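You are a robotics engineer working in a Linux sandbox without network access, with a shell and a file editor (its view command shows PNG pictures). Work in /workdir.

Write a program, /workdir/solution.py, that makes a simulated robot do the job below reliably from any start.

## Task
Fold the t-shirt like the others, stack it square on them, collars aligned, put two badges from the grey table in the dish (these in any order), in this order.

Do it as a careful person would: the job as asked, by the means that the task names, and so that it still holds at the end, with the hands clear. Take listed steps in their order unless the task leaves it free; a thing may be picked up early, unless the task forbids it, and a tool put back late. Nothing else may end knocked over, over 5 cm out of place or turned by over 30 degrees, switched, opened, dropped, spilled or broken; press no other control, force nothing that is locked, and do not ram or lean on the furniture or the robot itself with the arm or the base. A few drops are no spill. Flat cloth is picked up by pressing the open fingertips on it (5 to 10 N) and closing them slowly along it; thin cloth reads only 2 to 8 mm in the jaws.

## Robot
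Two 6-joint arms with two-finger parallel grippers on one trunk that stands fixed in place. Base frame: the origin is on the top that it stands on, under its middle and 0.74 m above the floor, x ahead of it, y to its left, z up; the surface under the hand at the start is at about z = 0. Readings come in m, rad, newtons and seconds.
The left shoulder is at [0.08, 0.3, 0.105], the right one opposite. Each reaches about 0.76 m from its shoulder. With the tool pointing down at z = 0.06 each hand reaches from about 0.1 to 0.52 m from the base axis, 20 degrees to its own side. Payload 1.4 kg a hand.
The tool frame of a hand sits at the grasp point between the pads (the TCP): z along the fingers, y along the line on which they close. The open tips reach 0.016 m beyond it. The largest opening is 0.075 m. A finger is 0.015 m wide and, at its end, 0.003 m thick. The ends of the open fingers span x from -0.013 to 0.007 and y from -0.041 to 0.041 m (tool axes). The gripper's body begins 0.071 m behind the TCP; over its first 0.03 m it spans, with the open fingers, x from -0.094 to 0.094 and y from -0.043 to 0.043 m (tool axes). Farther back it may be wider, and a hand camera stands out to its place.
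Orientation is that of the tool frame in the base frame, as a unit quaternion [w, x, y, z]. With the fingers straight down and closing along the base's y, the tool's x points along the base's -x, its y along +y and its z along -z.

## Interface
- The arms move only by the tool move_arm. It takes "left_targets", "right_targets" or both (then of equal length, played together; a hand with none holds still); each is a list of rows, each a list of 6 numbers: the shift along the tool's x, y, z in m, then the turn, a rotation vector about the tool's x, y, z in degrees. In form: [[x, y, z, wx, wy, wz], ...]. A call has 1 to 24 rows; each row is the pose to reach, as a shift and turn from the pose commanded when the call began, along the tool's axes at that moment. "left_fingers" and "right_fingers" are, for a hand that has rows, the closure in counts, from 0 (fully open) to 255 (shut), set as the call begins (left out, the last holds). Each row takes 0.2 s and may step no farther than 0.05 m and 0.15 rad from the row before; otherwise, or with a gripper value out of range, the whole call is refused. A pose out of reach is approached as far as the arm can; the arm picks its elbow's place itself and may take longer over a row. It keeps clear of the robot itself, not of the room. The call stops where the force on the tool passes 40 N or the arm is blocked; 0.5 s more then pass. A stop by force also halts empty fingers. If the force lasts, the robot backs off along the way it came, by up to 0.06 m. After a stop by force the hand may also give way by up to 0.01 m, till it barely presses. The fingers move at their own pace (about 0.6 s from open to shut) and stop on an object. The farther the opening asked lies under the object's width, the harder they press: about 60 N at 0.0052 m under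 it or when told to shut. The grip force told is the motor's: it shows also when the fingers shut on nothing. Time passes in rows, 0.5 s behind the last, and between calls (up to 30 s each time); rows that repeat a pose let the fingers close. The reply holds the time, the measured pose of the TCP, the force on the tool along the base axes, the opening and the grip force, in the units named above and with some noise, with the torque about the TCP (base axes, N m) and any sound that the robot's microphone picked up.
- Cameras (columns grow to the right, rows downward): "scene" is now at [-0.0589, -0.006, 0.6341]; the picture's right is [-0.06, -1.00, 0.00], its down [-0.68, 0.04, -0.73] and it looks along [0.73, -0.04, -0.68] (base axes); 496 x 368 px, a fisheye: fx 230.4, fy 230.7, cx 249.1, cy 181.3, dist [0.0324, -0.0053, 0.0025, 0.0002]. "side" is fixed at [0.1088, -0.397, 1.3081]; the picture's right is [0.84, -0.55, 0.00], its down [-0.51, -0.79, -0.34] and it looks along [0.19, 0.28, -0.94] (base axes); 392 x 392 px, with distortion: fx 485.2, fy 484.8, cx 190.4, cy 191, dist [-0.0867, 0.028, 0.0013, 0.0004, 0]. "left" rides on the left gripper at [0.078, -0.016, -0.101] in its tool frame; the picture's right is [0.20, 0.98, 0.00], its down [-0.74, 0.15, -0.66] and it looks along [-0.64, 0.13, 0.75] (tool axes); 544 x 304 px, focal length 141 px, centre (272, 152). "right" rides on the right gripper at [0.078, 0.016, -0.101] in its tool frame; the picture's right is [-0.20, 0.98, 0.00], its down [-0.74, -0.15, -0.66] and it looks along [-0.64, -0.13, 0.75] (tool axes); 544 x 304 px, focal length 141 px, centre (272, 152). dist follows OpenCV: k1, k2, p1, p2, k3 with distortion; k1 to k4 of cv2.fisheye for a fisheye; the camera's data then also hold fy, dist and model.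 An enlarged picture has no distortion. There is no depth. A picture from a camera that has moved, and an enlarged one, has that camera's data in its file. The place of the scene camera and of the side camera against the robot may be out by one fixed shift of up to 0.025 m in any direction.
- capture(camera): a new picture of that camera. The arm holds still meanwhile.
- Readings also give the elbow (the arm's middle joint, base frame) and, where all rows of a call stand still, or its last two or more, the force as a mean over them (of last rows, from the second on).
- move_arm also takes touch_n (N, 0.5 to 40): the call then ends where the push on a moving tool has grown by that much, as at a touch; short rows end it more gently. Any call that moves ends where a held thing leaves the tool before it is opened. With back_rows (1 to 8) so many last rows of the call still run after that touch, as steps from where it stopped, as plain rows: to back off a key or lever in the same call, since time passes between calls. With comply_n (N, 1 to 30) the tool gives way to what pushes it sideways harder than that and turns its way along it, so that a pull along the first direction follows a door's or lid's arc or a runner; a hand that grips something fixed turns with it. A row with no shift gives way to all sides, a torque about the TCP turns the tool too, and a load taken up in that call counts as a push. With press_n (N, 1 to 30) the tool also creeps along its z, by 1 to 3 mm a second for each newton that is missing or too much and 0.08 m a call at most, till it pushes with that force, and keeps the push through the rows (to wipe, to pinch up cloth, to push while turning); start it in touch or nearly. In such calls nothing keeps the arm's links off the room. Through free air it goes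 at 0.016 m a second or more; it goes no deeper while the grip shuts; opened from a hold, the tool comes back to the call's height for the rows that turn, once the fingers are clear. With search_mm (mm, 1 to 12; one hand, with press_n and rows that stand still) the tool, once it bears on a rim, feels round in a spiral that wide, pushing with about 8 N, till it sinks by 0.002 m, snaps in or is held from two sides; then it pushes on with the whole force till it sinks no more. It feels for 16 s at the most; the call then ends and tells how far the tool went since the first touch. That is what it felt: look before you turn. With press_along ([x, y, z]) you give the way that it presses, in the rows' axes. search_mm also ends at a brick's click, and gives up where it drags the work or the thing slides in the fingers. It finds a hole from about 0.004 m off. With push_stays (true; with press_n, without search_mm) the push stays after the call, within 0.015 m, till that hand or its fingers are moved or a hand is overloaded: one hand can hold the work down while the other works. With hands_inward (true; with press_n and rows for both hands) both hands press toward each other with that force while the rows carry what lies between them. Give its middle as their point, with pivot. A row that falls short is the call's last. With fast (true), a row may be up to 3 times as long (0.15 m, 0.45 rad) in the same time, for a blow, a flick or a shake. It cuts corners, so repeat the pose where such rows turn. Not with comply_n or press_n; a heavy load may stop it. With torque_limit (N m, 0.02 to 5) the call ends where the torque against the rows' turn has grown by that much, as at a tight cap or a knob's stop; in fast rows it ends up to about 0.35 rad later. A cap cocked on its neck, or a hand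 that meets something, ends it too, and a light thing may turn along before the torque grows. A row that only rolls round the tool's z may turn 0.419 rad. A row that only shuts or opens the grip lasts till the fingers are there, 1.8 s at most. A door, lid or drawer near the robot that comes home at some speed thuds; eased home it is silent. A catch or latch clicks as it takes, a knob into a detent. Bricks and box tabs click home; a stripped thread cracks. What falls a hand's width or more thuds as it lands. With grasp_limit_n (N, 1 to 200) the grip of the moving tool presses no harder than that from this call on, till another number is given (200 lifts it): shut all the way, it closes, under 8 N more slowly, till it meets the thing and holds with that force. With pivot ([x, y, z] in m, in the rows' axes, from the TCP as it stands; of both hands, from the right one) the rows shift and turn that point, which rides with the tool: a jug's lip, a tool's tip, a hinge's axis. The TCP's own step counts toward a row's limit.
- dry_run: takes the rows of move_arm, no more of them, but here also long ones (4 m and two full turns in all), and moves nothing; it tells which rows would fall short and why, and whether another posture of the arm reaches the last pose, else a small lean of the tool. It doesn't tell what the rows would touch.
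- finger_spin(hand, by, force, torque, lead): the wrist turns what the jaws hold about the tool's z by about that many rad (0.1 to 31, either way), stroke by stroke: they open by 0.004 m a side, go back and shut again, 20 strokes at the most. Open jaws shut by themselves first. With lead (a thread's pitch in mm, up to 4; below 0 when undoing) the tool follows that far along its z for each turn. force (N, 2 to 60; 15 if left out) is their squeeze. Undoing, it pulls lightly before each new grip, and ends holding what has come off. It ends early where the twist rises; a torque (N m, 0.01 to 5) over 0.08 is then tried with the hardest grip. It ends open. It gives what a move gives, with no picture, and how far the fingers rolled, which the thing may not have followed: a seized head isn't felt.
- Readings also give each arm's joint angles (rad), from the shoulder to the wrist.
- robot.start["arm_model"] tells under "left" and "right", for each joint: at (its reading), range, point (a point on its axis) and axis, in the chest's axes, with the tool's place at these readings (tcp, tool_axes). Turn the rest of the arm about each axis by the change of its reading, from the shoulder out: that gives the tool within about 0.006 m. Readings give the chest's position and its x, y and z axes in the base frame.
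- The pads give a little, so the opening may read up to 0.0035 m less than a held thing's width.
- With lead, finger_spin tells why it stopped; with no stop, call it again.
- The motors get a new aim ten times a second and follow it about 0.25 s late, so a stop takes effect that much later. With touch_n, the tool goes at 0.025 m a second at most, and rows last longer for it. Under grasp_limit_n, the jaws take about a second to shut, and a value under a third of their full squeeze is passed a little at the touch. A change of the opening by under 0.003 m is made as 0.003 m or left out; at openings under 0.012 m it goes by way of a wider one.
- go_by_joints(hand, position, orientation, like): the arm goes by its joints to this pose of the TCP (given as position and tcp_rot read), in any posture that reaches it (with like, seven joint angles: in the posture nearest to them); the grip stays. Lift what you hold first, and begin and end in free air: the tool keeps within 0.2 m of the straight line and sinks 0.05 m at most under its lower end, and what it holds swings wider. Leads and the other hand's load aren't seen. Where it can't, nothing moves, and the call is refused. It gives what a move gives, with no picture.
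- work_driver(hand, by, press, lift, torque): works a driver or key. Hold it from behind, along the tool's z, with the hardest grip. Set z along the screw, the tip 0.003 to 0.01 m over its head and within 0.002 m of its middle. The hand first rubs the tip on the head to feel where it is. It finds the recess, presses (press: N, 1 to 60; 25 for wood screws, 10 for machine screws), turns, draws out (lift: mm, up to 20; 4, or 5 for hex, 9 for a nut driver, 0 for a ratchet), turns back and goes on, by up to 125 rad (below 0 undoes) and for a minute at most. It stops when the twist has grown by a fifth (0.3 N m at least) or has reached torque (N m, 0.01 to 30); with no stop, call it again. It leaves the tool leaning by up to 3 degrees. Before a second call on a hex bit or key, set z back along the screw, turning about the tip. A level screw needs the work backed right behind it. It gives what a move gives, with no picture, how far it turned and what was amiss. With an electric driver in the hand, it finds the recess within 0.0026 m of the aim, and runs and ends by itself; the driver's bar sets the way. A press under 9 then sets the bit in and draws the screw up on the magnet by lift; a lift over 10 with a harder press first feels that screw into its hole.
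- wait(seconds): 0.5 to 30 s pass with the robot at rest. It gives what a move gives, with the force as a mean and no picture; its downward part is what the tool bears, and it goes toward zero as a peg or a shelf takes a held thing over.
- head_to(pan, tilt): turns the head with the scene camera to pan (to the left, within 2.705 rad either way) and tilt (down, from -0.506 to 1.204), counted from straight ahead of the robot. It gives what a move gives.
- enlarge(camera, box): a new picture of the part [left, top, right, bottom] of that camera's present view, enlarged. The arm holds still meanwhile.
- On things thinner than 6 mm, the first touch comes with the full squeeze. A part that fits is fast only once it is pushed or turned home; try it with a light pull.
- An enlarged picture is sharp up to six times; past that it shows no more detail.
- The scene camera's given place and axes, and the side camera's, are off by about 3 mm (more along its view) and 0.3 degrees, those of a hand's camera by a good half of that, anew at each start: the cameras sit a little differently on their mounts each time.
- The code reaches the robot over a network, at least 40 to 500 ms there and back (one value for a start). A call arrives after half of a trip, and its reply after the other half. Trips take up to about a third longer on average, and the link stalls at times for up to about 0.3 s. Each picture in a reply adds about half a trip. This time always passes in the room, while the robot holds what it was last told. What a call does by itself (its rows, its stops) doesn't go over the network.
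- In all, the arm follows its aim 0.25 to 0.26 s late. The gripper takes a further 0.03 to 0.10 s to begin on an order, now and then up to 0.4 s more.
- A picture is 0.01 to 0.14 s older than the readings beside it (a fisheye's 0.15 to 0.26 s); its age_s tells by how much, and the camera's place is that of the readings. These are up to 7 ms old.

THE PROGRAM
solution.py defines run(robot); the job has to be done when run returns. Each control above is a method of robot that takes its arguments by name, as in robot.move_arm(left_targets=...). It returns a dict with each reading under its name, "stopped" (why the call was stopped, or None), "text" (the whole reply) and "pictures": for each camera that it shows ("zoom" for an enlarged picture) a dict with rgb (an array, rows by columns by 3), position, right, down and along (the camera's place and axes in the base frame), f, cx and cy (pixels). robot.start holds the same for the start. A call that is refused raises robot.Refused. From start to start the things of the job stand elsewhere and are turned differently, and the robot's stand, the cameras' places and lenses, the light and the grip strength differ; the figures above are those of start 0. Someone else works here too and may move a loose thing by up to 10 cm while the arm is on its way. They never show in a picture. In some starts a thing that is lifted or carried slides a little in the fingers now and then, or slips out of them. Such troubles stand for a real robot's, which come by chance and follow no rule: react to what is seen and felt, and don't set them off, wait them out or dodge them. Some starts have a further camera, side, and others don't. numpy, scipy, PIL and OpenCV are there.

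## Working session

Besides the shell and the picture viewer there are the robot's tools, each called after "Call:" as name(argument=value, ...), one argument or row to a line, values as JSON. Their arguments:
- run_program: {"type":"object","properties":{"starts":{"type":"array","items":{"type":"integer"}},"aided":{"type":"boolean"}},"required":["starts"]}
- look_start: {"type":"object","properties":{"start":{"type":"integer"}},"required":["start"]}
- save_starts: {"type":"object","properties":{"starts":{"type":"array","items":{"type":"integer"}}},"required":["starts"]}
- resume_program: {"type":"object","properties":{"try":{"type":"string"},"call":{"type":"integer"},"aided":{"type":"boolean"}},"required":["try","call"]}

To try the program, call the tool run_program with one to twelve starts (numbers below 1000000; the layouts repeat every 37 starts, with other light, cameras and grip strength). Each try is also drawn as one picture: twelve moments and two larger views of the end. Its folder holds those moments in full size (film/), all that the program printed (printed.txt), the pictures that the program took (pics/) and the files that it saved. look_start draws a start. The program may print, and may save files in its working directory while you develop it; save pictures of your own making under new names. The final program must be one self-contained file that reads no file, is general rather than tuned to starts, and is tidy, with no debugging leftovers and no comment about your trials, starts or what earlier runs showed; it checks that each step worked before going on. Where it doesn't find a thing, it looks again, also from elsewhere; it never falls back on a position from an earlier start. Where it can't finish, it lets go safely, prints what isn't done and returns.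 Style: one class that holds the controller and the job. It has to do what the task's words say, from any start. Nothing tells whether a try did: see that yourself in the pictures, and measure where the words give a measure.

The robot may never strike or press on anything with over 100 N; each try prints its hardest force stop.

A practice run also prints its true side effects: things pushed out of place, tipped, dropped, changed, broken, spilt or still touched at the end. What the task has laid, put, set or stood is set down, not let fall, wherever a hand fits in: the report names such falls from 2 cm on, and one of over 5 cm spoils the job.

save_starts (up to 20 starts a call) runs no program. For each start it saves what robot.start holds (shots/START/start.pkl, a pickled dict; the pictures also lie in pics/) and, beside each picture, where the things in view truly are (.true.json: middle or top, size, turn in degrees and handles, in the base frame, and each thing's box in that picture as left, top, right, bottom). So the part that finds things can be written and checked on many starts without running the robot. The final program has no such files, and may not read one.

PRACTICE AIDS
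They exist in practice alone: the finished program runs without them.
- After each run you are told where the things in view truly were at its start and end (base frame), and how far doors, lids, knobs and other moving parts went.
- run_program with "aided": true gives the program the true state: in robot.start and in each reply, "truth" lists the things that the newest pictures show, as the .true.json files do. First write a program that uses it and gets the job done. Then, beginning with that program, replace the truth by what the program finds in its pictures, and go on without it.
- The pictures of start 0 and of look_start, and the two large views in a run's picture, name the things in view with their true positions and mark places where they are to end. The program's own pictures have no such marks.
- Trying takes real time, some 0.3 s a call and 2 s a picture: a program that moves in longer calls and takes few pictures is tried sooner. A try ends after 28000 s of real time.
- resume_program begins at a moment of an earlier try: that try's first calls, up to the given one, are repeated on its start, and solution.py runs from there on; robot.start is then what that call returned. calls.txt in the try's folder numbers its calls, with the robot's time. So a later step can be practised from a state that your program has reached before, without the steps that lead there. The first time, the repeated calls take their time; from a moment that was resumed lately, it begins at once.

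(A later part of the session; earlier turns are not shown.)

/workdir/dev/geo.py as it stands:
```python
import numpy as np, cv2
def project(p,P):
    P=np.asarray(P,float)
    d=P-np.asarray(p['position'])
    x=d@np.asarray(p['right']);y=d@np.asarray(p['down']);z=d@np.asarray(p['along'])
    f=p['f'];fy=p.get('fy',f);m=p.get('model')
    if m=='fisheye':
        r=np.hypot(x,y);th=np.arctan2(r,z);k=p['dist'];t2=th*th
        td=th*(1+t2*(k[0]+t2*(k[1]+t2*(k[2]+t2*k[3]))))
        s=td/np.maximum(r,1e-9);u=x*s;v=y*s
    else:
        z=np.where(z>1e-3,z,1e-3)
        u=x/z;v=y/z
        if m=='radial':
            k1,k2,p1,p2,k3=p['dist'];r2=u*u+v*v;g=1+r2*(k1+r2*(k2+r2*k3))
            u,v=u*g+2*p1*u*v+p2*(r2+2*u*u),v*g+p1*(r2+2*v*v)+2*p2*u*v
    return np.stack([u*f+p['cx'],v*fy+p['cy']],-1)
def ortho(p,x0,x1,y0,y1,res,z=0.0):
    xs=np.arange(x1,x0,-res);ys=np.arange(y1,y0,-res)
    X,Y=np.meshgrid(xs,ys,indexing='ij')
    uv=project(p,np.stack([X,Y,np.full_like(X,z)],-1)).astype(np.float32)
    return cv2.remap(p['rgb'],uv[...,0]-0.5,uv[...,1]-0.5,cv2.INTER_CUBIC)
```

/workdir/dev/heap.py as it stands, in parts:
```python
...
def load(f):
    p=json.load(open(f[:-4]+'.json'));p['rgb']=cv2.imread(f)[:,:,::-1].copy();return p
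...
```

```bash
cd /workdir; cat dev/x11.py dev/x15.py dev/e20.py dev/e21.py dev/e22.py
```

```text
def dry(c,poses):
    a={}
    for h,ps in poses.items():
        p0,R0=c.pos(h),c.rot(h)
        a[h+'_targets']=[[float(v) for v in np.r_[R0.T@(np.array(p)-p0),np.degrees(Rot.from_matrix(R0.T@R).as_rotvec())]] for p,R in ps]
    r=c.robot.dry_run(**a);t=r['text']
    import re
    if 'fall short' not in t: return 'ok'
    return ('O' if 'other arm' in t else 'B' if 'body' in t else 'R')+'%.0f'%(1000*max(float(x) for x in re.findall(r'short by ([\d.]+) m',t)))
def two(c,x,yc,W,z,tilt,dyaw=0):
    out={}
    for h in HANDS:
        p=np.array([x,yc+SIDE[h]*W/2,z]);az=c.azim(h,p)
        out[h]=(p,c.fix(h,p,about([np.sin(az),-np.cos(az),0],tilt)@c.orient(h,p,az+dyaw*SIDE[h],0)))
    return out
def outline(c,tag,yc=-0.06):
    p=dict(c.look_table(tag,yc));p['position']=np.array(p['position'])-[0.012,0.004,0]
    im=ortho(p,0.08,0.56,-0.36,0.132,0.002,0.006).astype(float)
    m=((im[...,0]+im[...,1])/2>1.6*im[...,2]+10)&(im[...,1]>0.55*im[...,0])
    m=cv2.morphologyEx(m.astype(np.uint8),cv2.MORPH_OPEN,np.ones((3,3)))
    n,lab,st,_=cv2.connectedComponentsWithStats(m);i,j=np.nonzero(lab==1+np.argmax(st[1:,4]))
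    return np.c_[0.56-0.002*i,0.132-0.002*j]
def nip2(c,poses,opening=0.035,force=6):
    for k in range(3):
        c.move({h:[(p+[0,0,0.06],R)] for h,(p,R) in poses.items()},fingers={h:255*(1-opening/0.075) for h in poses},speed=0.3,fast=True)
        c.move({h:[(p,R)] for h,(p,R) in poses.items()},speed=0.15)
        c.still(list(poses),5,press_n=force);c.still(list(poses),1,fingers=255);c.log('nip',*[c.info(h) for h in poses])
        poses={h:v for h,v in poses.items() if c.gap(h)<0.0004}
        if not poses: return
        opening+=0.012
    raise StopIteration('nip')
def leg(c,pts,yc,W,speed=0.2,**kw):
    ps=[two(c,x,yc,W,z,t,d) for x,z,t,d in pts];return c.move({h:[p[h] for p in ps] for h in HANDS},speed=speed,**kw)
def clear(c):
    c.move({h:[(c.pos(h)+[0,0.005*SIDE[h],0.1],c.rot(h))] for h in HANDS},speed=0.24)
    paths={}
    for h in HANDS:
        az=0.15 if h=='left' else -0.9;p=c.polar(h,0.28,az,0.18)
        paths[h]=[(q,c.orient(h,q,c.azim(h,q),0.2)) for q in c.arc(h,c.pos(h),p,4)+[p]]
    c.move(paths,speed=0.4,fast=True)
def tang(c,h,p,tilt,dyaw=0):
    p=np.array(p,float);return p,c.fix(h,p,c.orient(h,p,c.azim(h,p)+dyaw,tilt))
def reach(c,poses):
    c.move({h:[(a,c.orient(h,a,c.azim(h,a),0.4)) for a in c.arc(h,c.pos(h),p+[0,0,0.1],3)] for h,(p,R) in poses.items()},speed=0.4,fast=True)
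def swing(c,ends,heights,speed=0.15):
    paths={}
    for h,(b,R1) in ends.items():
        a,R0=c.pos(h),c.rot(h);rv=Rot.from_matrix(R1@R0.T).as_rotvec()
        paths[h]=[(a+(b-a)*(1-np.cos(np.pi*s))/2+[0,0,heights[h]*np.sin(np.pi*s)],Rot.from_rotvec(rv*s).as_matrix()@R0) for s in np.linspace(0,1,7)[1:]]
    c.move(paths,speed=speed)
def approach(c,poses):
    return {h:[(a,c.fix(h,a,rz(c.azim(h,a)-c.azim(h,p))@R)) for a in c.arc(h,c.pos(h),p+[0,0,0.07],4)]+[(p+[0,0,0.06],R),(p,R)] for h,(p,R) in poses.items()}
def squeeze(paths,d=0.006):
    u=unit(paths['left'][-1][0]-paths['right'][-1][0])
    return {h:[(p-SIDE[h]*u*d,R) for p,R in v] for h,v in paths.items()}
def grip(c,h,p,z,closing,cam=None):
    p=np.array(p,float);z=unit(z);y=np.array(closing,float);y=unit(y-z*(y@z))
    Rs=[np.c_[np.cross(k*y,z),k*y,z] for k in (1,-1)]
    if cam is None: R=min(Rs,key=lambda R:abs(c.ik(h,p,R)[0][5]))
    else: R=max(Rs,key=lambda R:R[:,0]@cam)
    return p,c.fix(h,p,R)
def inward(h,a,fwd=0.0): return about([0,1,0],-fwd)@np.array([0,-SIDE[h]*np.sin(a),-np.cos(a)])
def sides(c,P):
    x0=np.percentile(P[:,0],0.5)
    B=P[(P[:,0]>x0+0.06)&(P[:,0]<x0+0.16)];yc=(B[:,1].max()+B[:,1].min())/2
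    for s in (-1,1):
        v=s*(P[:,1]-yc);S=P[(P[:,0]>0.38)&(v>0.1)];vs=s*(S[:,1]-yc);vm=min(vs.max(),0.24);tip=S[vs>vm-0.025]
        far=np.array([tip[:,0].mean(),yc+s*(vm-0.018),0.024])
        Hm=P[P[:,0]<x0+0.06];vh=(s*(Hm[:,1]-yc)).max();xh=Hm[s*(Hm[:,1]-yc)>vh-0.04][:,0].min()
        near=np.array([xh+0.022,yc+s*(vh-0.011),0.024]);tn=0.65 if s<0 else 0.2
        poses={'right':tang(c,'right',far,0.5),'left':tang(c,'left',near,tn)};c.log(far,near)
        reach(c,poses);nip2(c,poses,0.04)
        ends={};hs={}
        for h,t in (('right',0.5),('left',tn)):
            p=poses[h][0].copy();r=s*(p[1]-yc)-0.095;p[1]-=s*(2*r-0.02);p[2]=0.032;hs[h]=0.7*r
            ends[h]=(p,c.fix(h,p,about([s,0,0],0.35 if h=='right' else 0)@(c.orient(h,p,c.azim(h,poses[h][0]),t))))
        swing(c,ends,hs);c.log('laid',c.info('left'),c.info('right'));c.still(HANDS,1,fingers=170);clear(c)
        P=outline(c,'side');c.log([(x,P[np.abs(P[:,0]-x)<0.005,1].min().round(3),P[np.abs(P[:,0]-x)<0.005,1].max().round(3)) for x in (0.18,0.25,0.32,0.4,0.48)])
    return P
def job(c):
    yc=-0.05;Y=np.pi/2
    c.look_table('s',yc);o=c.own()
    pts={'left':np.r_[o[0][:2]+[-0.008,-0.016],0.024],'right':np.r_[o[1][:2]+[-0.012,0.018],0.024]}
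    nip2(c,{h:(p,c.level(h,p,Y)) for h,p in pts.items()},0.04)
    c.keep('L',c.cap('left'));c.keep('R',c.cap('right'))
    W=np.linalg.norm(c.pos('left')-c.pos('right'))+0.005
    leg(c,[(0.45,0.15,0.2,0),(0.50,0.50,0.9,0)],yc,W,speed=0.24,hold=1);x=0.155
    leg(c,[(0.59,0.47,0.9,0),(0.57,0.38,0.9,0),(0.30,0.11,0.5,0.2),(x+0.05,0.05,0.4,0.5),(x,0.04,0.4,0.6)],yc,W);c.look_table('laid',yc)
    c.still(HANDS,1,fingers=170);clear(c)
    P=sides(c,outline(c,'o'))
    x0=np.percentile(P[:,0],0.5);x1=np.percentile(P[:,0],99.5);xp=x0+0.008
    Hm=P[np.abs(P[:,0]-x0-0.03)<0.015];yl,yr=Hm[:,1].max(),Hm[:,1].min();W=yl-yr-0.045;yc=(yl+yr)/2;c.log(x0,x1,yl,yr)
    best=None
    for al,ar in ((0.55,0.4),(0.7,0.4),(0.7,0.3),(0.85,0.3),(0.85,0.15),(0.7,0.55),(1.0,0.15)):
        poses={h:grip(c,h,[xp,yc+SIDE[h]*W/2,0.026],inward(h,a),[1,0,0]) for h,a in zip(HANDS,(al,ar))}
        r=dry(c,squeeze(approach(c,poses)));c.log(al,ar,r)
        if r=='ok' and best is None: best=poses
    if best is None: return
    c.move({h:v[:-2] for h,v in approach(c,best).items()},speed=0.4,fast=True);nip2(c,best,0.05)
    fold=x1-0.222;xe=2*fold-xp-0.025
    swing(c,{h:grip(c,h,[xe,yc+SIDE[h]*W/2,0.05],inward(h,0.6),[1,0,0],best[h][1][:,0]) for h in HANDS},{h:0.11 for h in HANDS});c.look_table('over',yc)
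    c.still(HANDS,1,fingers=150);clear(c)
    P=outline(c,'half');c.log(np.percentile(P,[0.5,99.5],axis=0))
def run(robot):
    c=X(robot)
    try: job(c)
    except StopIteration as e: c.log('gave up',e)
def job(c):
    yc=-0.04;W=0.15;xp=0.332;L=0.2
    G=lambda x,z,a=0.55,f=0.0,w=W:{h:grip(c,h,[x,yc+SIDE[h]*w/2,z],inward(h,a,f),about([0,1,0],-f)@[1,0,0],[-0.3,SIDE[h],0]) for h in HANDS}
    best=G(xp,0.026);c.log(dry(c,squeeze(approach(c,best))))
    c.move({h:v[:-2] for h,v in approach(c,best).items()},speed=0.4,fast=True);nip2(c,best,0.05)
    def go(pts,speed=0.15,**kw):
        ps=[G(*a) for a in pts];c.move({h:[p[h] for p in ps] for h in HANDS},speed=speed,**kw)
    go([(0.35,0.10,0.55,0,0.16),(0.41,0.19,0.6,0.2,0.16)]);c.look_table('slope',yc)
    go([(0.44,0.29,0.7,0.5,0.16)],hold=3);c.look_air('hang',yc)
    x0=0.27
    go([(x0,0.29,0.7,0.4,0.16),(x0,0.225,0.7,0.3,0.16)]);c.look_table('hang',yc)
    go([(x0+L*np.sin(a)*(1-0.06*np.sin(2*a))+0.01*a,0.015+0.02*np.sin(a)**2+L*np.cos(a)*(1-0.06*np.sin(2*a)),0.6,0.1,0.16) for a in np.linspace(0,np.pi/2,6)[1:]],0.12)
    c.look_table('down',yc);c.still(HANDS,1,fingers=150);clear(c)
    P=outline(c,'put');c.log(np.percentile(P,[0.5,99.5],axis=0))
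def run(robot):
    c=X(robot)
    try: job(c)
    except StopIteration as e: c.log('gave up',e)
def slabs(c,tag):
    c.cap('scene');T=sorted([t for t in c.state['truth'] if t['name'].startswith('folded')],key=lambda t:t['centre'][2])
    c.log(tag,[(t['centre'][:2],t['yaw']) for t in T],c.info('left'));return T
def pile(c):
    h='left';c.head(0.9,0.7);T=slabs(c,'start');p=np.array(T[-1]['centre']);a=np.radians(T[-1]['yaw']);lat=np.array([np.cos(a),np.sin(a),0]);ax=np.array([lat[1],-lat[0],0])
    v={0.475:0,0.49:1,0.51:2,0.53:3};v=v[min(v,key=lambda k:abs(k-p[1]))];c.log('variant',v)
    if v<2:
        q=np.r_[p[:2],0.062+0.022];_,R=grip(c,h,q,[0,0,-1],lat)
        c.move({h:[(q+[0,0,0.06],R),(q,R)]},fingers={h:0});c.still([h],5,press_n=(4,10)[v]);slabs(c,'pressed')
        c.move({h:[(c.pos(h)+0.08*lat,c.rot(h))]},speed=0.08,press_n=(4,10)[v]);slabs(c,'dragged')
        c.move({h:[(c.pos(h),rz(0.4)@c.rot(h))]},speed=0.08,press_n=(4,10)[v]);slabs(c,'turned')
        c.keep('s',c.zoom('scene',[100,60,400,360]))
        c.move({h:[(c.pos(h)+[0,0,0.06],c.rot(h))]});slabs(c,'left')
    else:
        lean=(0.45,0.0)[v-2];z=-ax*0+lat*np.sin(lean)*-1+[0,0,-np.cos(lean)]
        q=np.r_[p[:2],0.024]+lat*0.13;_,R=grip(c,h,q,z,ax)
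        c.move({h:[(np.r_[c.pos(h)[:2],0.16],c.rot(h)),(q+[0,0,0.12],R),(q,R)]},fingers={h:0});slabs(c,'down')
        c.keep('s',c.zoom('scene',[100,60,400,360]))
        c.move({h:[(q-lat*0.06,R)]},speed=0.08);slabs(c,'pushed')
        c.keep('s',c.cap('left'))
        c.move({h:[(q-lat*0.14,R)]},speed=0.12);slabs(c,'pushed')
        c.move({h:[(q-lat*0.12,R),(q-lat*0.12+[0,0,0.1],R)]});slabs(c,'left')
def fold(c):
    P=outline(c,'strip')
    x0=np.percentile(P[:,0],0.5);x1=np.percentile(P[:,0],99.5);xp=x1-0.018
    Hm=P[np.abs(P[:,0]-x1+0.035)<0.01];yl,yr=Hm[:,1].max(),Hm[:,1].min();W=min(yl-yr,0.19)-0.035;yc=(yl+yr)/2;c.log(x0,x1,yl,yr)
    G=lambda x,z,a=0.55,f=0.0,w=W:{h:grip(c,h,[x,yc+SIDE[h]*w/2,z],inward(h,a,f),about([0,1,0],-f)@[1,0,0],[-0.3,SIDE[h],0]) for h in HANDS}
    def go(pts,speed=0.15,**kw):
        ps=[G(*a) for a in pts];c.move({h:[p[h] for p in ps] for h in HANDS},speed=speed,**kw)
    best=G(xp,0.026,0.7);c.log(dry(c,squeeze(approach(c,best))),[best[h][1][:,1].round(2) for h in HANDS])
    c.move({h:v[:-2] for h,v in approach(c,best).items()},speed=0.4,fast=True);nip2(c,best,0.04)
    c.keep('L',c.cap('left'));w=W+0.008
    go([(0.52,0.12,0.6,0.3,w),(0.51,0.25,0.6,0.7,w)]);P=outline(c,'up');xh=np.percentile(P[:,0],0.5);c.log('hem',xh)
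    xe=xh-0.047+0.02
    go([(xe+0.17,0.20,0.5,0.9,w),(xe+0.07,0.125,0.45,1.0,w),(xe,0.06,0.4,1.0,w)]);c.look_table('down',yc)
    c.still(HANDS,1,fingers=170);c.move({h:[(c.pos(h)-c.rot(h)[:,2]*0.03,c.rot(h))] for h in HANDS});clear(c)
    P=outline(c,'half');c.log(np.percentile(P,[0.5,99.5],axis=0))
def run(robot):
    c=X(robot)
    try: pile(c) if c.state['time_s']<5 else fold(c)
    except StopIteration as e: c.log('gave up',e)
```

View /workdir/start0/pics/000_scene.png

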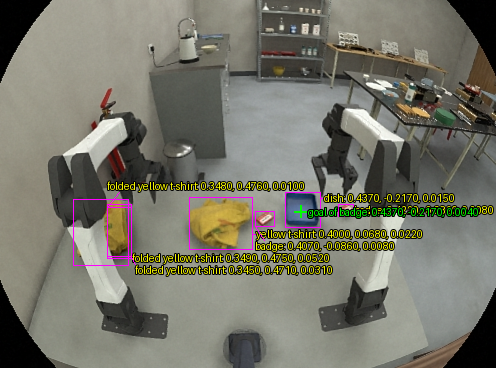

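View /workdir/start0/pics/000_side.png

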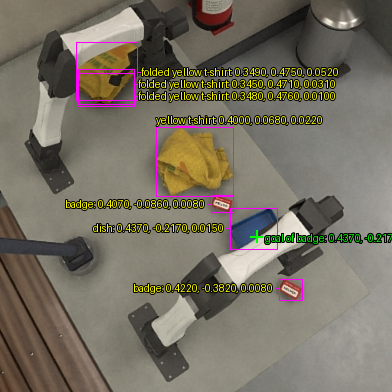

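```bash
cd /workdir; cat dev/e3.py; cat dev/m.py dev/o.py; cat shots/0/pics/*scene*.true.json | head -c 3500; ls shots/0 shots/0/pics; ls runs/027_start34
```

```text
class X(Core):
    def own(self): return np.array(self.shirt()['own_corners'])
    def held(self,h):
        if self.gap(h)<0.0003: raise StopIteration('empty '+h)
    def air(self,h,P,up=0.025,deep=0.01):
        P=np.array(P)+[0,0,up];az=self.azim(h,P);u=np.array([np.cos(az),np.sin(az),0])
        if P[2]<0.10: raise StopIteration('too low')
        t=1.4 if P[2]>0.14 else 1.2
        self.go(h,P-0.10*u,az,t,fingers=0,speed=0.24)
        self.keep('pre_'+h,self.cap(h))
        self.go(h,P+deep*u,az,t,speed=0.15)
        self.still([h],3,fingers=255);self.log('air',self.info(h));self.held(h)
    def hang(self,h,z=0.68):
        p=self.pos(h);q=np.array([0.37,0.04*SIDE[h],z])
        self.travel({h:[(np.r_[p[:2],max(p[2],0.2)],None,0),(q,self.azim(h,q),0)]},speed=0.24,hold=2)
        self.log(self.info(h))
    def ready(self,h):
        p=np.array([0.36,0.24*SIDE[h],0.2]);return (p,self.azim(h,p),1.0)
    def swap(self,h,z):
        """h has just taken the lower end; the other lets go"""
        o=OTHER[h];L=np.linalg.norm(self.pos(h)-self.pos(o))
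        mid={k:np.array([0.42,SIDE[k]*L*0.4,0.45]) for k in HANDS}
        self.travel({k:[(mid[k],None,0)] for k in HANDS},speed=0.24)
        self.look_air('level')
        self.still([o],1,fingers=0)
        q=np.array([0.37,0.04*SIDE[h],z]);back=mid[o]+[-0.04,0.1*SIDE[o],0.0]
        self.travel({h:[(mid[h]+[0,0,0.08],None,0),(q,self.azim(h,q),0)],o:[(back,None,0),self.ready(o)]},speed=0.24,hold=3)
        self.log(self.info(h));self.held(h)
    def spread(self,width,z,x=0.45):
        self.travel({h:[([x,SIDE[h]*width/2,z],0.0,0)] for h in HANDS},speed=0.2,hold=1)
        self.log(self.info('left'),self.info('right'))
    def lay(self,width,z,x0,x1):
        self.travel({h:[([x0,SIDE[h]*width/2,z],0.0,0),([max(x0-z*0.8,x1+0.03),SIDE[h]*width/2,0.08],0.0,0),([x1,SIDE[h]*width/2,0.035],0.0,0)] for h in HANDS},speed=0.2)
    def lowest(self,h):
        o=self.own();k=int(np.argmin(o[:,2]));L=np.linalg.norm(o[k]-self.pos(h));self.log('lowest',k,round(L,3),'dists',np.linalg.norm(o-self.pos(h),axis=1).round(3))
        return k,o[k],L
    def away(self):
        self.still(HANDS,2,fingers=120)
        self.travel({h:[(self.pos(h)+[0,0,0.1],None,0),([0.16,0.48*SIDE[h],0.2],0.8*SIDE[h],0)] for h in HANDS})
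    def job(self,v):
        c=self
        c.travel({h:[([0.25,0.42*SIDE[h],0.2],0.0,0)] for h in HANDS},speed=0.24)
        c.look_table('start')
        cen=np.array(c.shirt()['centre'])
        h='left' if cen[1]>0.05 else 'right';o=OTHER[h]
        c.travel({h:[([*cen[:2],0.13],c.azim(h,cen),0),([*cen[:2],0.055],c.azim(h,cen),0)]},fingers={h:80})
        c.still([h],3,fingers=255);c.log(c.info(h));c.held(h)
        c.hang(h,0.55);c.look_air('hang1');k,P,L=c.lowest(h)
        c.air(o,P);c.swap(o,0.69);h,o=o,h
        c.look_air('hang2');k2,P,L=c.lowest(h)
        c.air(o,P);L=np.linalg.norm(c.pos(h)-c.pos(o))
        if v==0:
            c.spread(L,0.42);c.look_air('diag')
            c.spread(L,0.36,0.55)
            c.lay(L,0.36,0.55,0.18);c.look_table('laid');c.keep('side',c.cap('side'))
            c.away();c.look_table('free')
        else:
            if k2<2: c.swap(o,0.62);h,o=o,h;k=k2
            else:
                c.swap(h,0.62)
            c.look_air('hang3');c.lowest(h)
            c.keep('side',c.cap('side'))
            P=c.own()[1-k]
            c.air(o,P,up=0.015,deep=0.015);L=np.linalg.norm(c.pos(h)-c.pos(o));c.log('L',L)
            c.spread(0.28,0.48);c.look_air('hem')
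            c.spread(0.28,0.46,0.57)
            c.lay(0.28,0.46,0.57,0.13);c.look_table('laid')
            c.away();c.look_table('free');c.keep('side',c.cap('side'))
def run(robot):
    c=X(robot)
    v=int(round(abs(robot.start['head pan, tilt'][0])*1000))%2
    c.log('variant',v)
    try: c.job(v)
    except StopIteration as e: c.log('gave up',e)
#!/usr/bin/env python3
import sys,glob,cv2,numpy as np,os
# usage: m.py out cols height files...
out,cols,H=sys.argv[1],int(sys.argv[2]),int(sys.argv[3])
fs=sys.argv[4:]
ims=[]
for f in fs:
    im=cv2.imread(f);s=H/im.shape[0];im=cv2.resize(im,None,fx=s,fy=s,interpolation=cv2.INTER_AREA if s<1 else cv2.INTER_CUBIC)
    cv2.putText(im,os.path.basename(f)[:-4],(3,14),0,0.45,(255,255,255),1);ims.append(im)
rows=[np.hstack(ims[i:i+cols]) for i in range(0,len(ims),cols)]
W=max(r.shape[1] for r in rows)
cv2.imwrite('/workdir/v/'+out+'.jpg',np.vstack([np.pad(r,((0,0),(0,W-r.shape[1]),(0,0))) for r in rows]),[1,88])
#!/usr/bin/env python3
# ortho view of kept pictures with a 5 cm grid: o.py out x0 x1 y0 y1 files
import sys,pickle,cv2,numpy as np,os
sys.path.insert(0,'/workdir/dev')
from core import project,ortho
out=sys.argv[1];x0,x1,y0,y1=map(float,sys.argv[2:6]);res=0.001;ims=[]
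for f in sys.argv[6:]:
    p,s=pickle.load(open(f,'rb'))
    im=np.ascontiguousarray(ortho(p,x0,x1,y0,y1,res,0.004)[:,:,::-1])
    px=lambda x,y:(int((y1-y)/res),int((x1-x)/res))
    for x in np.arange(np.ceil(x0/.05)*.05,x1,.05):
        for y in np.arange(np.ceil(y0/.05)*.05,y1,.05): cv2.circle(im,px(x,y),1,(255,0,0),-1)
        cv2.putText(im,'%.2f'%x,px(x,y1),0,0.35,(255,255,255))
    for y in np.arange(np.ceil(y0/.1)*.1,y1,.1): cv2.putText(im,'%.1f'%y,px(x0+.003,y),0,0.35,(255,255,255))
    for t in s.get('truth',[]):
        if t['name']=='yellow t-shirt':
            for q in t['own_corners']+[t['neck']]: cv2.circle(im,px(*q[:2]),3,(0,0,255),-1)
    cv2.putText(im,os.path.basename(f)[:-4],(40,12),0,0.45,(255,255,255));ims.append(im)
n=3 if len(ims)>4 else len(ims)
rows=[np.hstack(ims[i:i+n]) for i in range(0,len(ims),n)];W=rows[0].shape[1]
cv2.imwrite('/workdir/v/'+out+'.jpg',np.vstack([np.pad(r,((0,0),(0,W-r.shape[1]),(0,0))) for r in rows]),[1,90])
{"time_s": 0.0, "things": [{"name": "yellow t-shirt", "centre": [0.4, 0.068, 0.022], "corners": [[0.304, 0.012, 0.01], [0.481, -0.033, 0.005], [0.503, 0.11, 0.015], [0.374, 0.159, 0.016]], "top_z": 0.065, "own_corners": [[0.444, 0.102, 0.003], [0.397, 0.061, 0.002], [0.353, 0.12, 0.001], [0.47, -0.034, 0.002]], "lies_open": 0.22, "neck": [0.363, 0.023, 0.002], "box": [189, 197, 252, 249]}, {"name": "badge", "centre": [0.407, -0.086, 0.008], "size": [0.054, 0.034, 0.016], "yaw": -54.0, "tilt": 0, "foot_top_z": [0.0, 0.016], "box": [255, 211, 274, 226]}, {"name": "badge dish", "top": [0.437, -0.217, 0.004], "size": [0.124, 0.104], "yaw": -8.0}, {"name": "badge", "centre": [0.422, -0.382, 0.008], "size": [0.054, 0.034, 0.016], "yaw": -63.0, "tilt": 0, "foot_top_z": [0.0, 0.016], "box": [338, 204, 353, 216]}, {"name": "dish",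 "centre": [0.437, -0.217, 0.015], "size": [0.13, 0.11, 0.03], "yaw": -8.0, "tilt": 0, "foot_top_z": [0.0, 0.03], "box": [285, 192, 320, 227]}, {"name": "folded yellow t-shirt", "centre": [0.349, 0.475, 0.052], "size": [0.189, 0.229, 0.021], "yaw": 111.0, "tilt": 0, "foot_top_z": [0.042, 0.062], "box": [73, 199, 128, 265]}, {"name": "folded yellow t-shirt", "centre": [0.345, 0.471, 0.031], "size": [0.189, 0.229, 0.021], "yaw": 112.0, "tilt": 0, "foot_top_z": [0.018, 0.043], "box": [107, 204, 131, 256]}, {"name": "folded yellow t-shirt", "centre": [0.348, 0.476, 0.01], "size": [0.189, 0.229, 0.021], "yaw": 109.0, "tilt": 0, "foot_top_z": [-0.002, 0.022], "box": [107, 207, 131, 258]}]}shots/0:
pics
start.pkl

shots/0/pics:
000_left.json
000_left.png
000_left.true.json
000_right.json
000_right.png
000_right.true.json
000_scene.json
000_scene.png
000_scene.true.json
000_side.json
000_side.png
000_side.true.json
calls.txt
film
film.png
k01_strip.pkl
k01_strip.png
k02_L.pkl
k02_L.png
k03_up.pkl
k03_up.png
k04_down.pkl
k04_down.png
k05_half.pkl
k05_half.png
log.txt
pics
printed.txt
solution.py
```

```bash
cd /workdir; for d in runs/00[789]_* runs/01[0-3]*; do echo $d $(ls $d | grep '^k.*png' | tr '\n' ' '); done
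```

```text
runs/007_start110
runs/007_start147
runs/007_start36
runs/007_start73
runs/008_start12 k01_start.png k02_hang1.png k03_pre_left.png k04_level.png k05_hang2.png k06_pre_right.png k07_level.png k08_hang3.png k09_side.png k10_pre_left.png k11_hem.png k12_laid.png k13_free.png k14_side.png
runs/008_start20 k01_start.png k02_hang1.png k03_pre_left.png k04_level.png k05_hang2.png k06_pre_right.png k07_diag.png k08_laid.png k09_side.png k10_free.png
runs/008_start33 k01_start.png k02_hang1.png k03_pre_left.png k04_level.png k05_hang2.png k06_pre_right.png k07_level.png k08_hang3.png k09_side.png k10_pre_left.png k11_hem.png k12_laid.png k13_free.png k14_side.png
runs/008_start34 k01_start.png k02_hang1.png k03_pre_left.png k04_level.png k05_hang2.png k06_pre_right.png k07_level.png k08_hang3.png k09_side.png k10_pre_left.png k11_hem.png k12_laid.png k13_free.png k14_side.png
runs/008_start6 k01_start.png k02_hang1.png k03_pre_left.png k04_level.png k05_hang2.png k06_pre_right.png k07_diag.png k08_laid.png k09_side.png k10_free.png
runs/008_start9 k01_start.png k02_hang1.png k03_pre_left.png k04_level.png k05_hang2.png k06_pre_right.png k07_level.png k08_hang3.png k09_side.png k10_pre_left.png k11_hem.png k12_laid.png k13_free.png k14_side.png
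runs/009_start34 k01_ss.png k02_laid.png k03_free.png k04_side.png k05_L.png k06_R.png
runs/010_start34 k01_s.png k02_L.png k03_R.png
runs/011_start34 k01_s.png k02_R.png k03_side.png k04_laid.png k05_free.png k06_side.png k07_L.png k08_R.png k09_side.png k10_laid.png k11_free.png k12_side.png
runs/012_start34 k01_s.png k02_hem.png k03_laid.png k04_free.png k05_side.png
runs/013_start34 k01_sh.png k02_laid.png k03_free.png
```

```bash
cd /workdir; python3 dev/m.py a 4 400 runs/008_start20/k0[12578]*.png runs/008_start20/k10*.png runs/008_start6/k07*.png runs/008_start6/k10*.png runs/009_start34/k0[13]*.png runs/012_start34/k0[24]*.png
```

```text
(no output)
```

View /workdir/v/a.jpg

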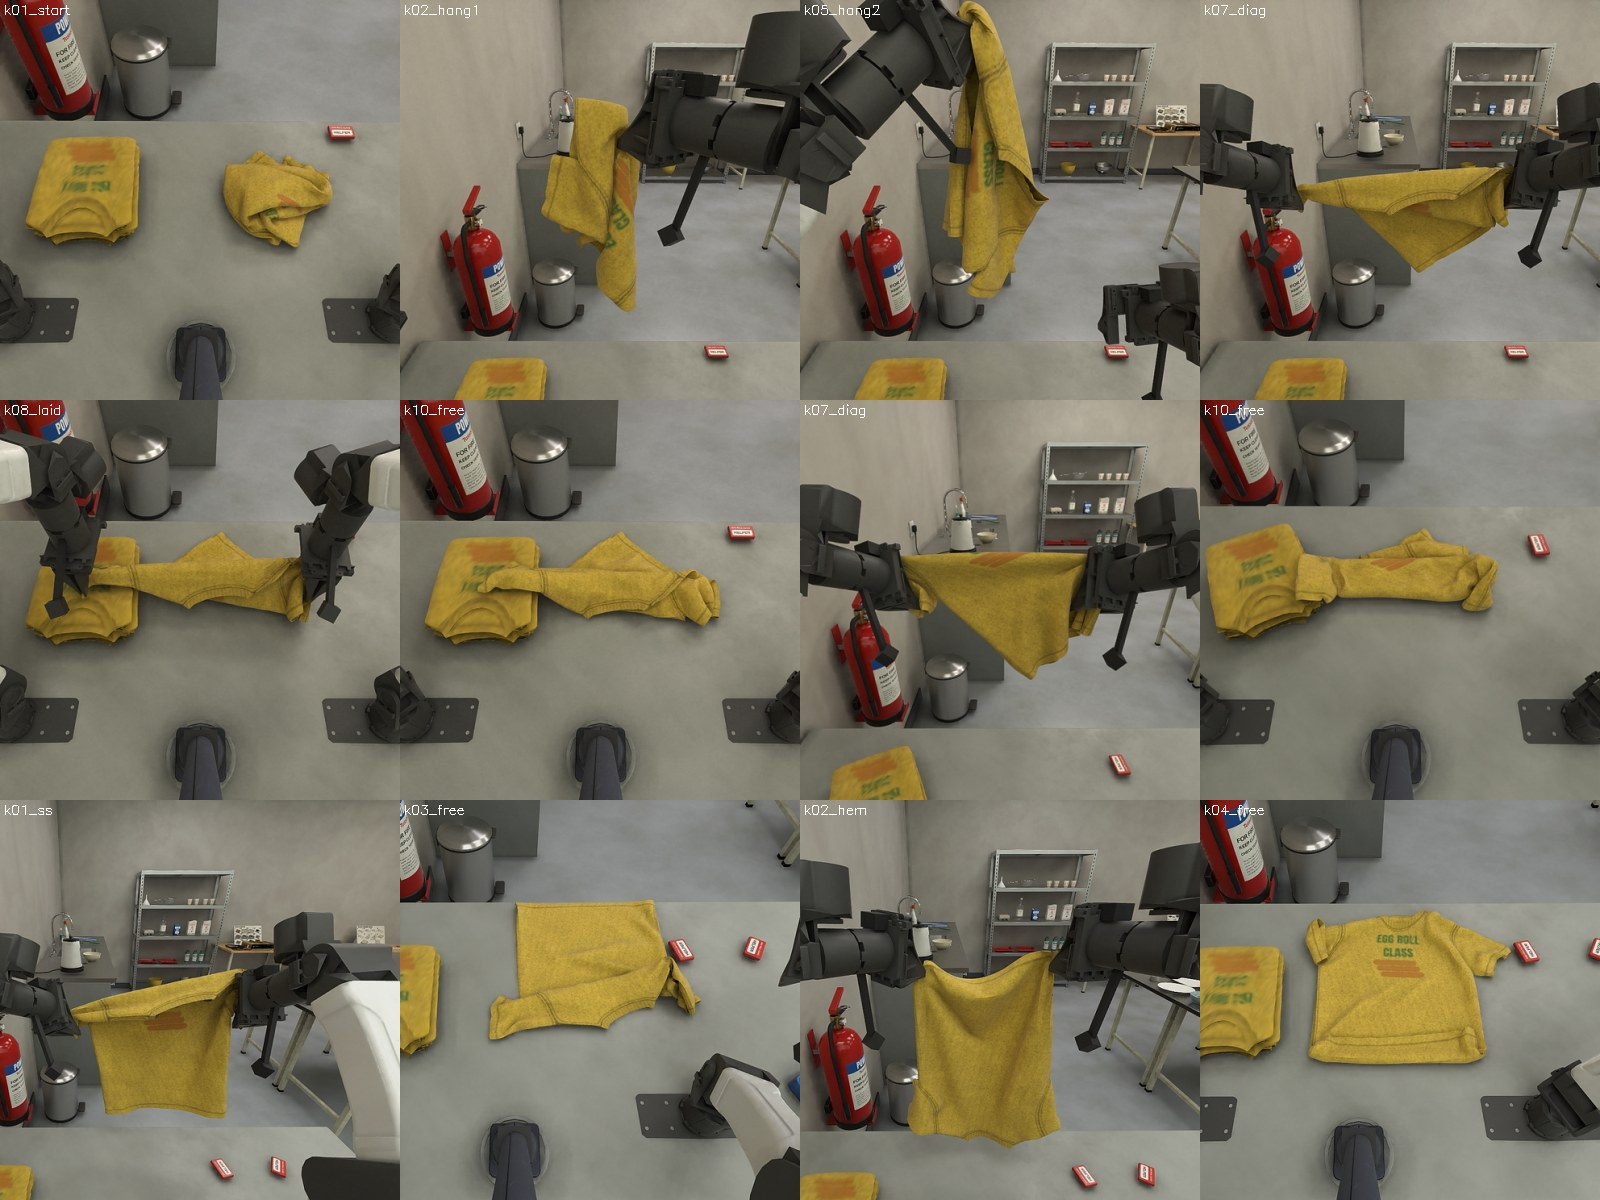

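```bash
cd /workdir; cat > dev/lay.py <<'E'
import json,glob,numpy as np,cv2
def truth(s):
    T={}
    for f in glob.glob('/workdir/shots/%d/pics/*.true.json'%s):
        for t in json.load(open(f))['things']:
            T[t['name'],tuple(t.get('centre',t.get('top')))]=t
    return list(T.values())
if __name__=='__main__':
  ims=[]
  for s in range(37):
    im=np.full((170,300,3),255,np.uint8);px=lambda x,y:(int((0.8-y)*190),int((0.72-x)*190))
    cv2.rectangle(im,px(0.57,0.25),px(0.13,-0.25),(220,220,220),-1)
    for k in (1,-1): cv2.rectangle(im,px(0.095,0.4*k),px(0.025,0.2*k),(0,0,0),-1)
    for t in truth(s):
        n=t['name']
        if n=='yellow t-shirt': cv2.circle(im,px(*t['centre'][:2]),18,(0,200,255),2)
        elif n!='badge dish':
            a=np.radians(t['yaw']);u=np.array([np.cos(a),np.sin(a)]);v=np.array([-u[1],u[0]]);c=np.array(t['centre'][:2]);w,l=t['size'][:2]
            cv2.fillPoly(im,[np.array([px(*(c+u*w/2*i+v*l/2*j)) for i,j in((1,1),(1,-1),(-1,-1),(-1,1))])],{'badge':(0,0,255),'dish':(255,0,0)}.get(n,(0,160,200)))
    cv2.putText(im,str(s),(3,14),0,0.5,(0,0,0));cv2.rectangle(im,(0,0),(299,169),(0,0,0));ims.append(im)
  ims+=[ims[0]*0]*3
  cv2.imwrite('/workdir/v/a.jpg',np.vstack([np.hstack(ims[i:i+5]) for i in range(0,40,5)]))
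E
python3 dev/lay.py; cat dev/cal.py | head -50
```

```text
import pickle, json, glob, numpy as np, cv2, sys
sys.path.insert(0,'dev')
from geo import *
from scipy.optimize import least_squares
for cam in ('scene','side'):
  allv=[]
  for i in range(40):
    s=pickle.load(open(f'shots/{i}/start.pkl','rb'));p=s['pictures'][cam]
    th=json.load(open(f'shots/{i}/pics/000_{cam}.true.json'))['things']
    im=p['rgb'].astype(float);out=[]
    for t in th:
        if t['name'] not in('badge','dish') or 'box' not in t:continue
        uv=project(p,t['centre']);b=t['box']
        x0,y0,x1,y1=max(b[0]-12,0),max(b[1]-12,0),b[2]+12,b[3]+12
        r=im[y0:y1,x0:x1]
        m=(r[...,0]>1.35*r[...,1])&(r[...,0]>70) if t['name']=='badge' else (r[...,2]>1.35*r[...,0])&(r[...,2]>40)
        if m.sum()<15: continue
        ys,xs=np.nonzero(m)
        c=np.array([(xs.min()+xs.max())/2+x0+.5,(ys.min()+ys.max())/2+y0+.5])
        J=np.stack([(project(p,np.array(t['centre'])+d*1e-3)-uv)/1e-3 for d in np.eye(3)[:2]],1)
        out.append((t['name'][0],np.round(np.linalg.solve(J,c-uv)*1000).astype(int).tolist(),np.round((np.array([b[0]+b[2],b[1]+b[3]])/2-uv),1).tolist()))
    if i<14 or i>36: print(cam,i,round(p['f']),out)
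```

View /workdir/v/a.jpg

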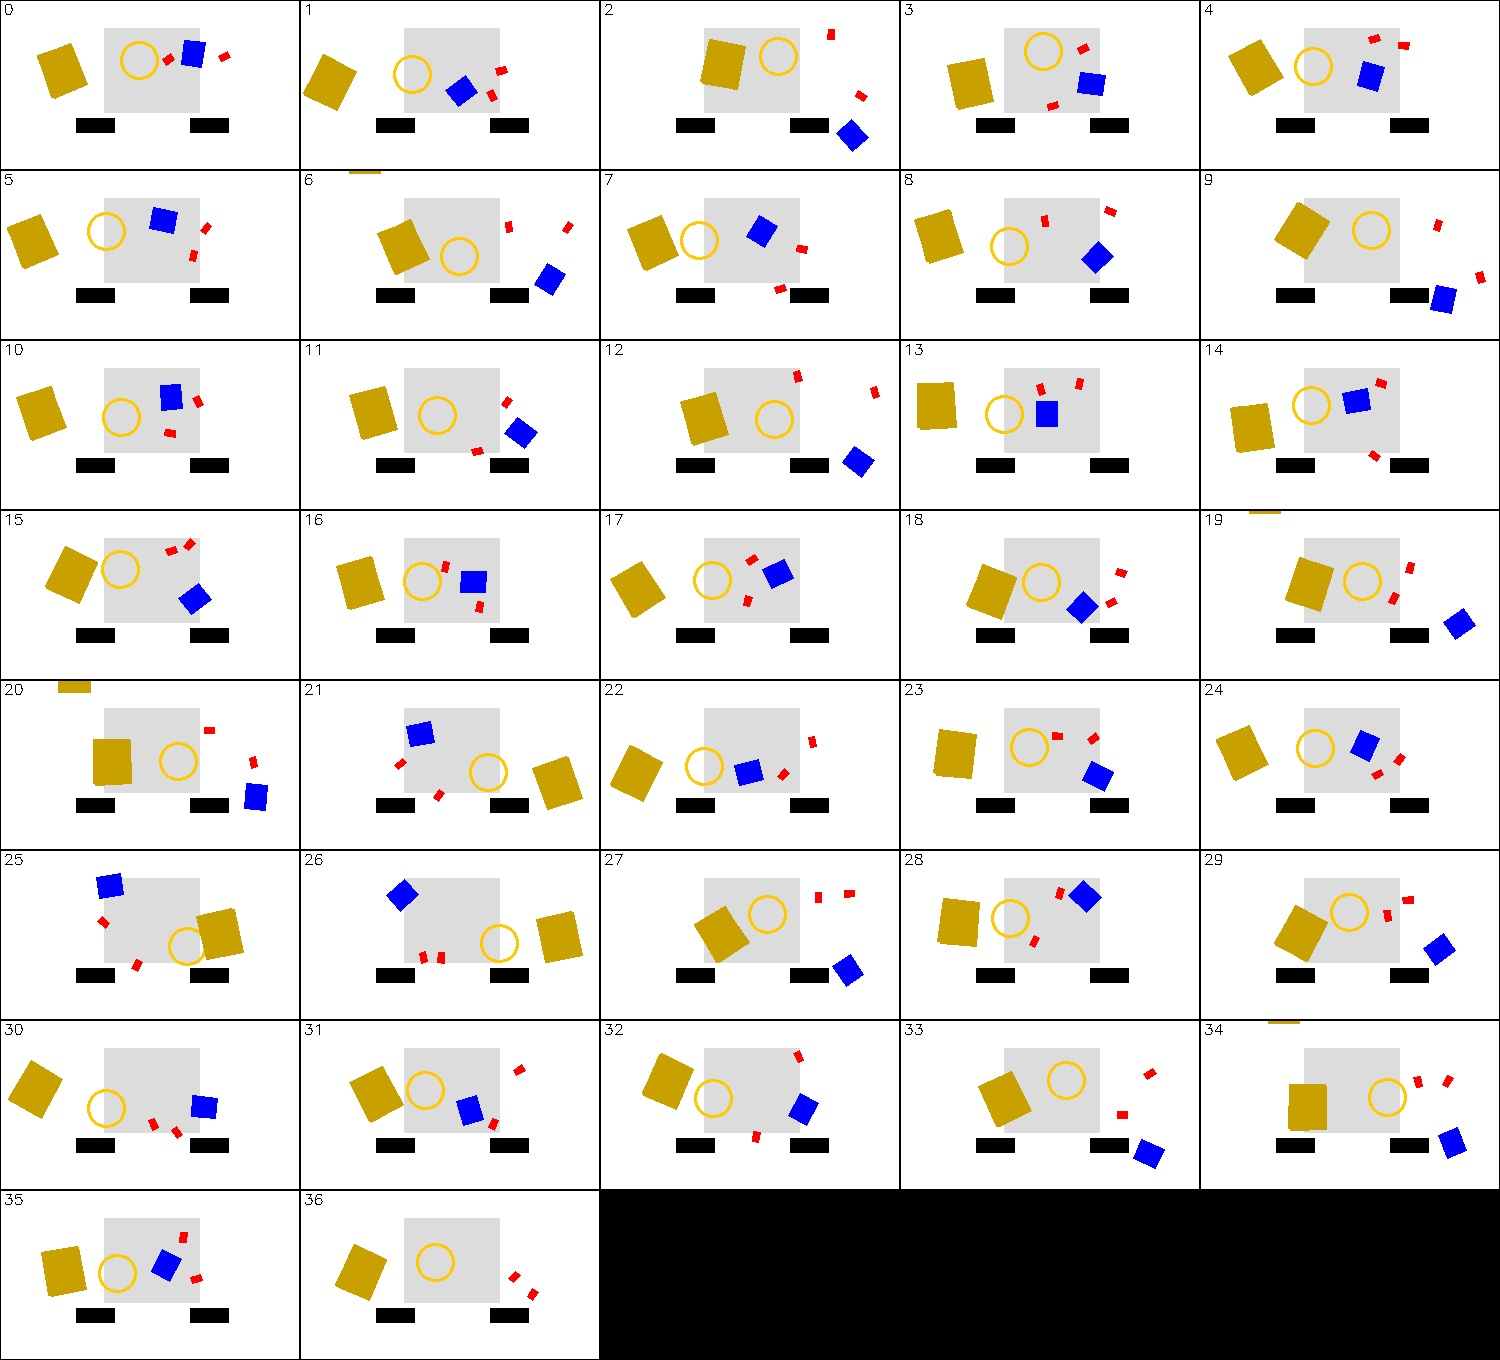

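```bash
cd /workdir; python3 - <<'E'
import pickle,glob,numpy as np
A=[];side=0
for f in sorted(glob.glob('shots/*/start.pkl')):
    s=pickle.load(open(f,'rb'));p=s['pictures']['scene'];side+='side' in s['pictures']
    A.append([*p['position'],p['f'],p['cx'],p['cy'],*s['head pan, tilt'],p['rgb'].shape[1],p.get('model')=='fisheye',s['pictures']['left']['f']])
A=np.array(A,float);print(len(A),side);print(A.min(0).round(3));print(A.max(0).round(3))
print(s.keys());print({k:v for k,v in p.items() if k!='rgb'});print({k:v for k,v in s['pictures']['left'].items() if k!='rgb'})
E
python3 dev/m.py a 4 368 shots/{1,2,13,21,25,27,18,30}/pics/000_scene.png
```

```text
47 47
[-1.220e-01 -5.800e-02  5.960e-01  2.304e+02  2.491e+02  1.813e+02
 -9.370e-01  5.710e-01  4.960e+02  1.000e+00  1.413e+02]
[-5.400e-02  4.400e-02  6.530e-01  2.304e+02  2.491e+02  1.813e+02
  4.710e-01  1.201e+00  4.960e+02  1.000e+00  1.413e+02]
dict_keys(['stopped', 'text', 'time_s', 'left_position', 'left_tcp_rot', 'left_force', 'left_wrist_torque', 'left_finger_gap', 'left_gripper_force', 'left_joint angles', 'left_elbow', 'right_position', 'right_tcp_rot', 'right_force', 'right_wrist_torque', 'right_finger_gap', 'right_gripper_force', 'right_joint angles', 'right_elbow', 'chest position', 'chest axes', 'head pan, tilt', 'pictures', 'arm_model'])
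{'position': array([-0.1006, -0.0381,  0.5998]), 'right': array([-0.5393, -0.8421,  0.    ]), 'down': array([-0.7658,  0.4904, -0.416 ]), 'along': array([ 0.3503, -0.2243, -0.9094]), 'f': 230.4, 'cx': 249.1, 'cy': 181.3, 'fy': 230.7, 'dist': array([ 0.0324, -0.0053,  0.0025,  0.0002]), 'model': 'fisheye', 'age_s': 0.222}
{'position': array([0.3211, 0.2813, 0.2226]), 'right': array([-0.2065,  0.9784, -0.004 ]), 'down': array([0.7332, 0.1574, 0.6615]), 'along': array([ 0.6479,  0.1336, -0.7499]), 'f': 141.3, 'cx': 272.0, 'cy': 152.0, 'age_s': 0.037}
```

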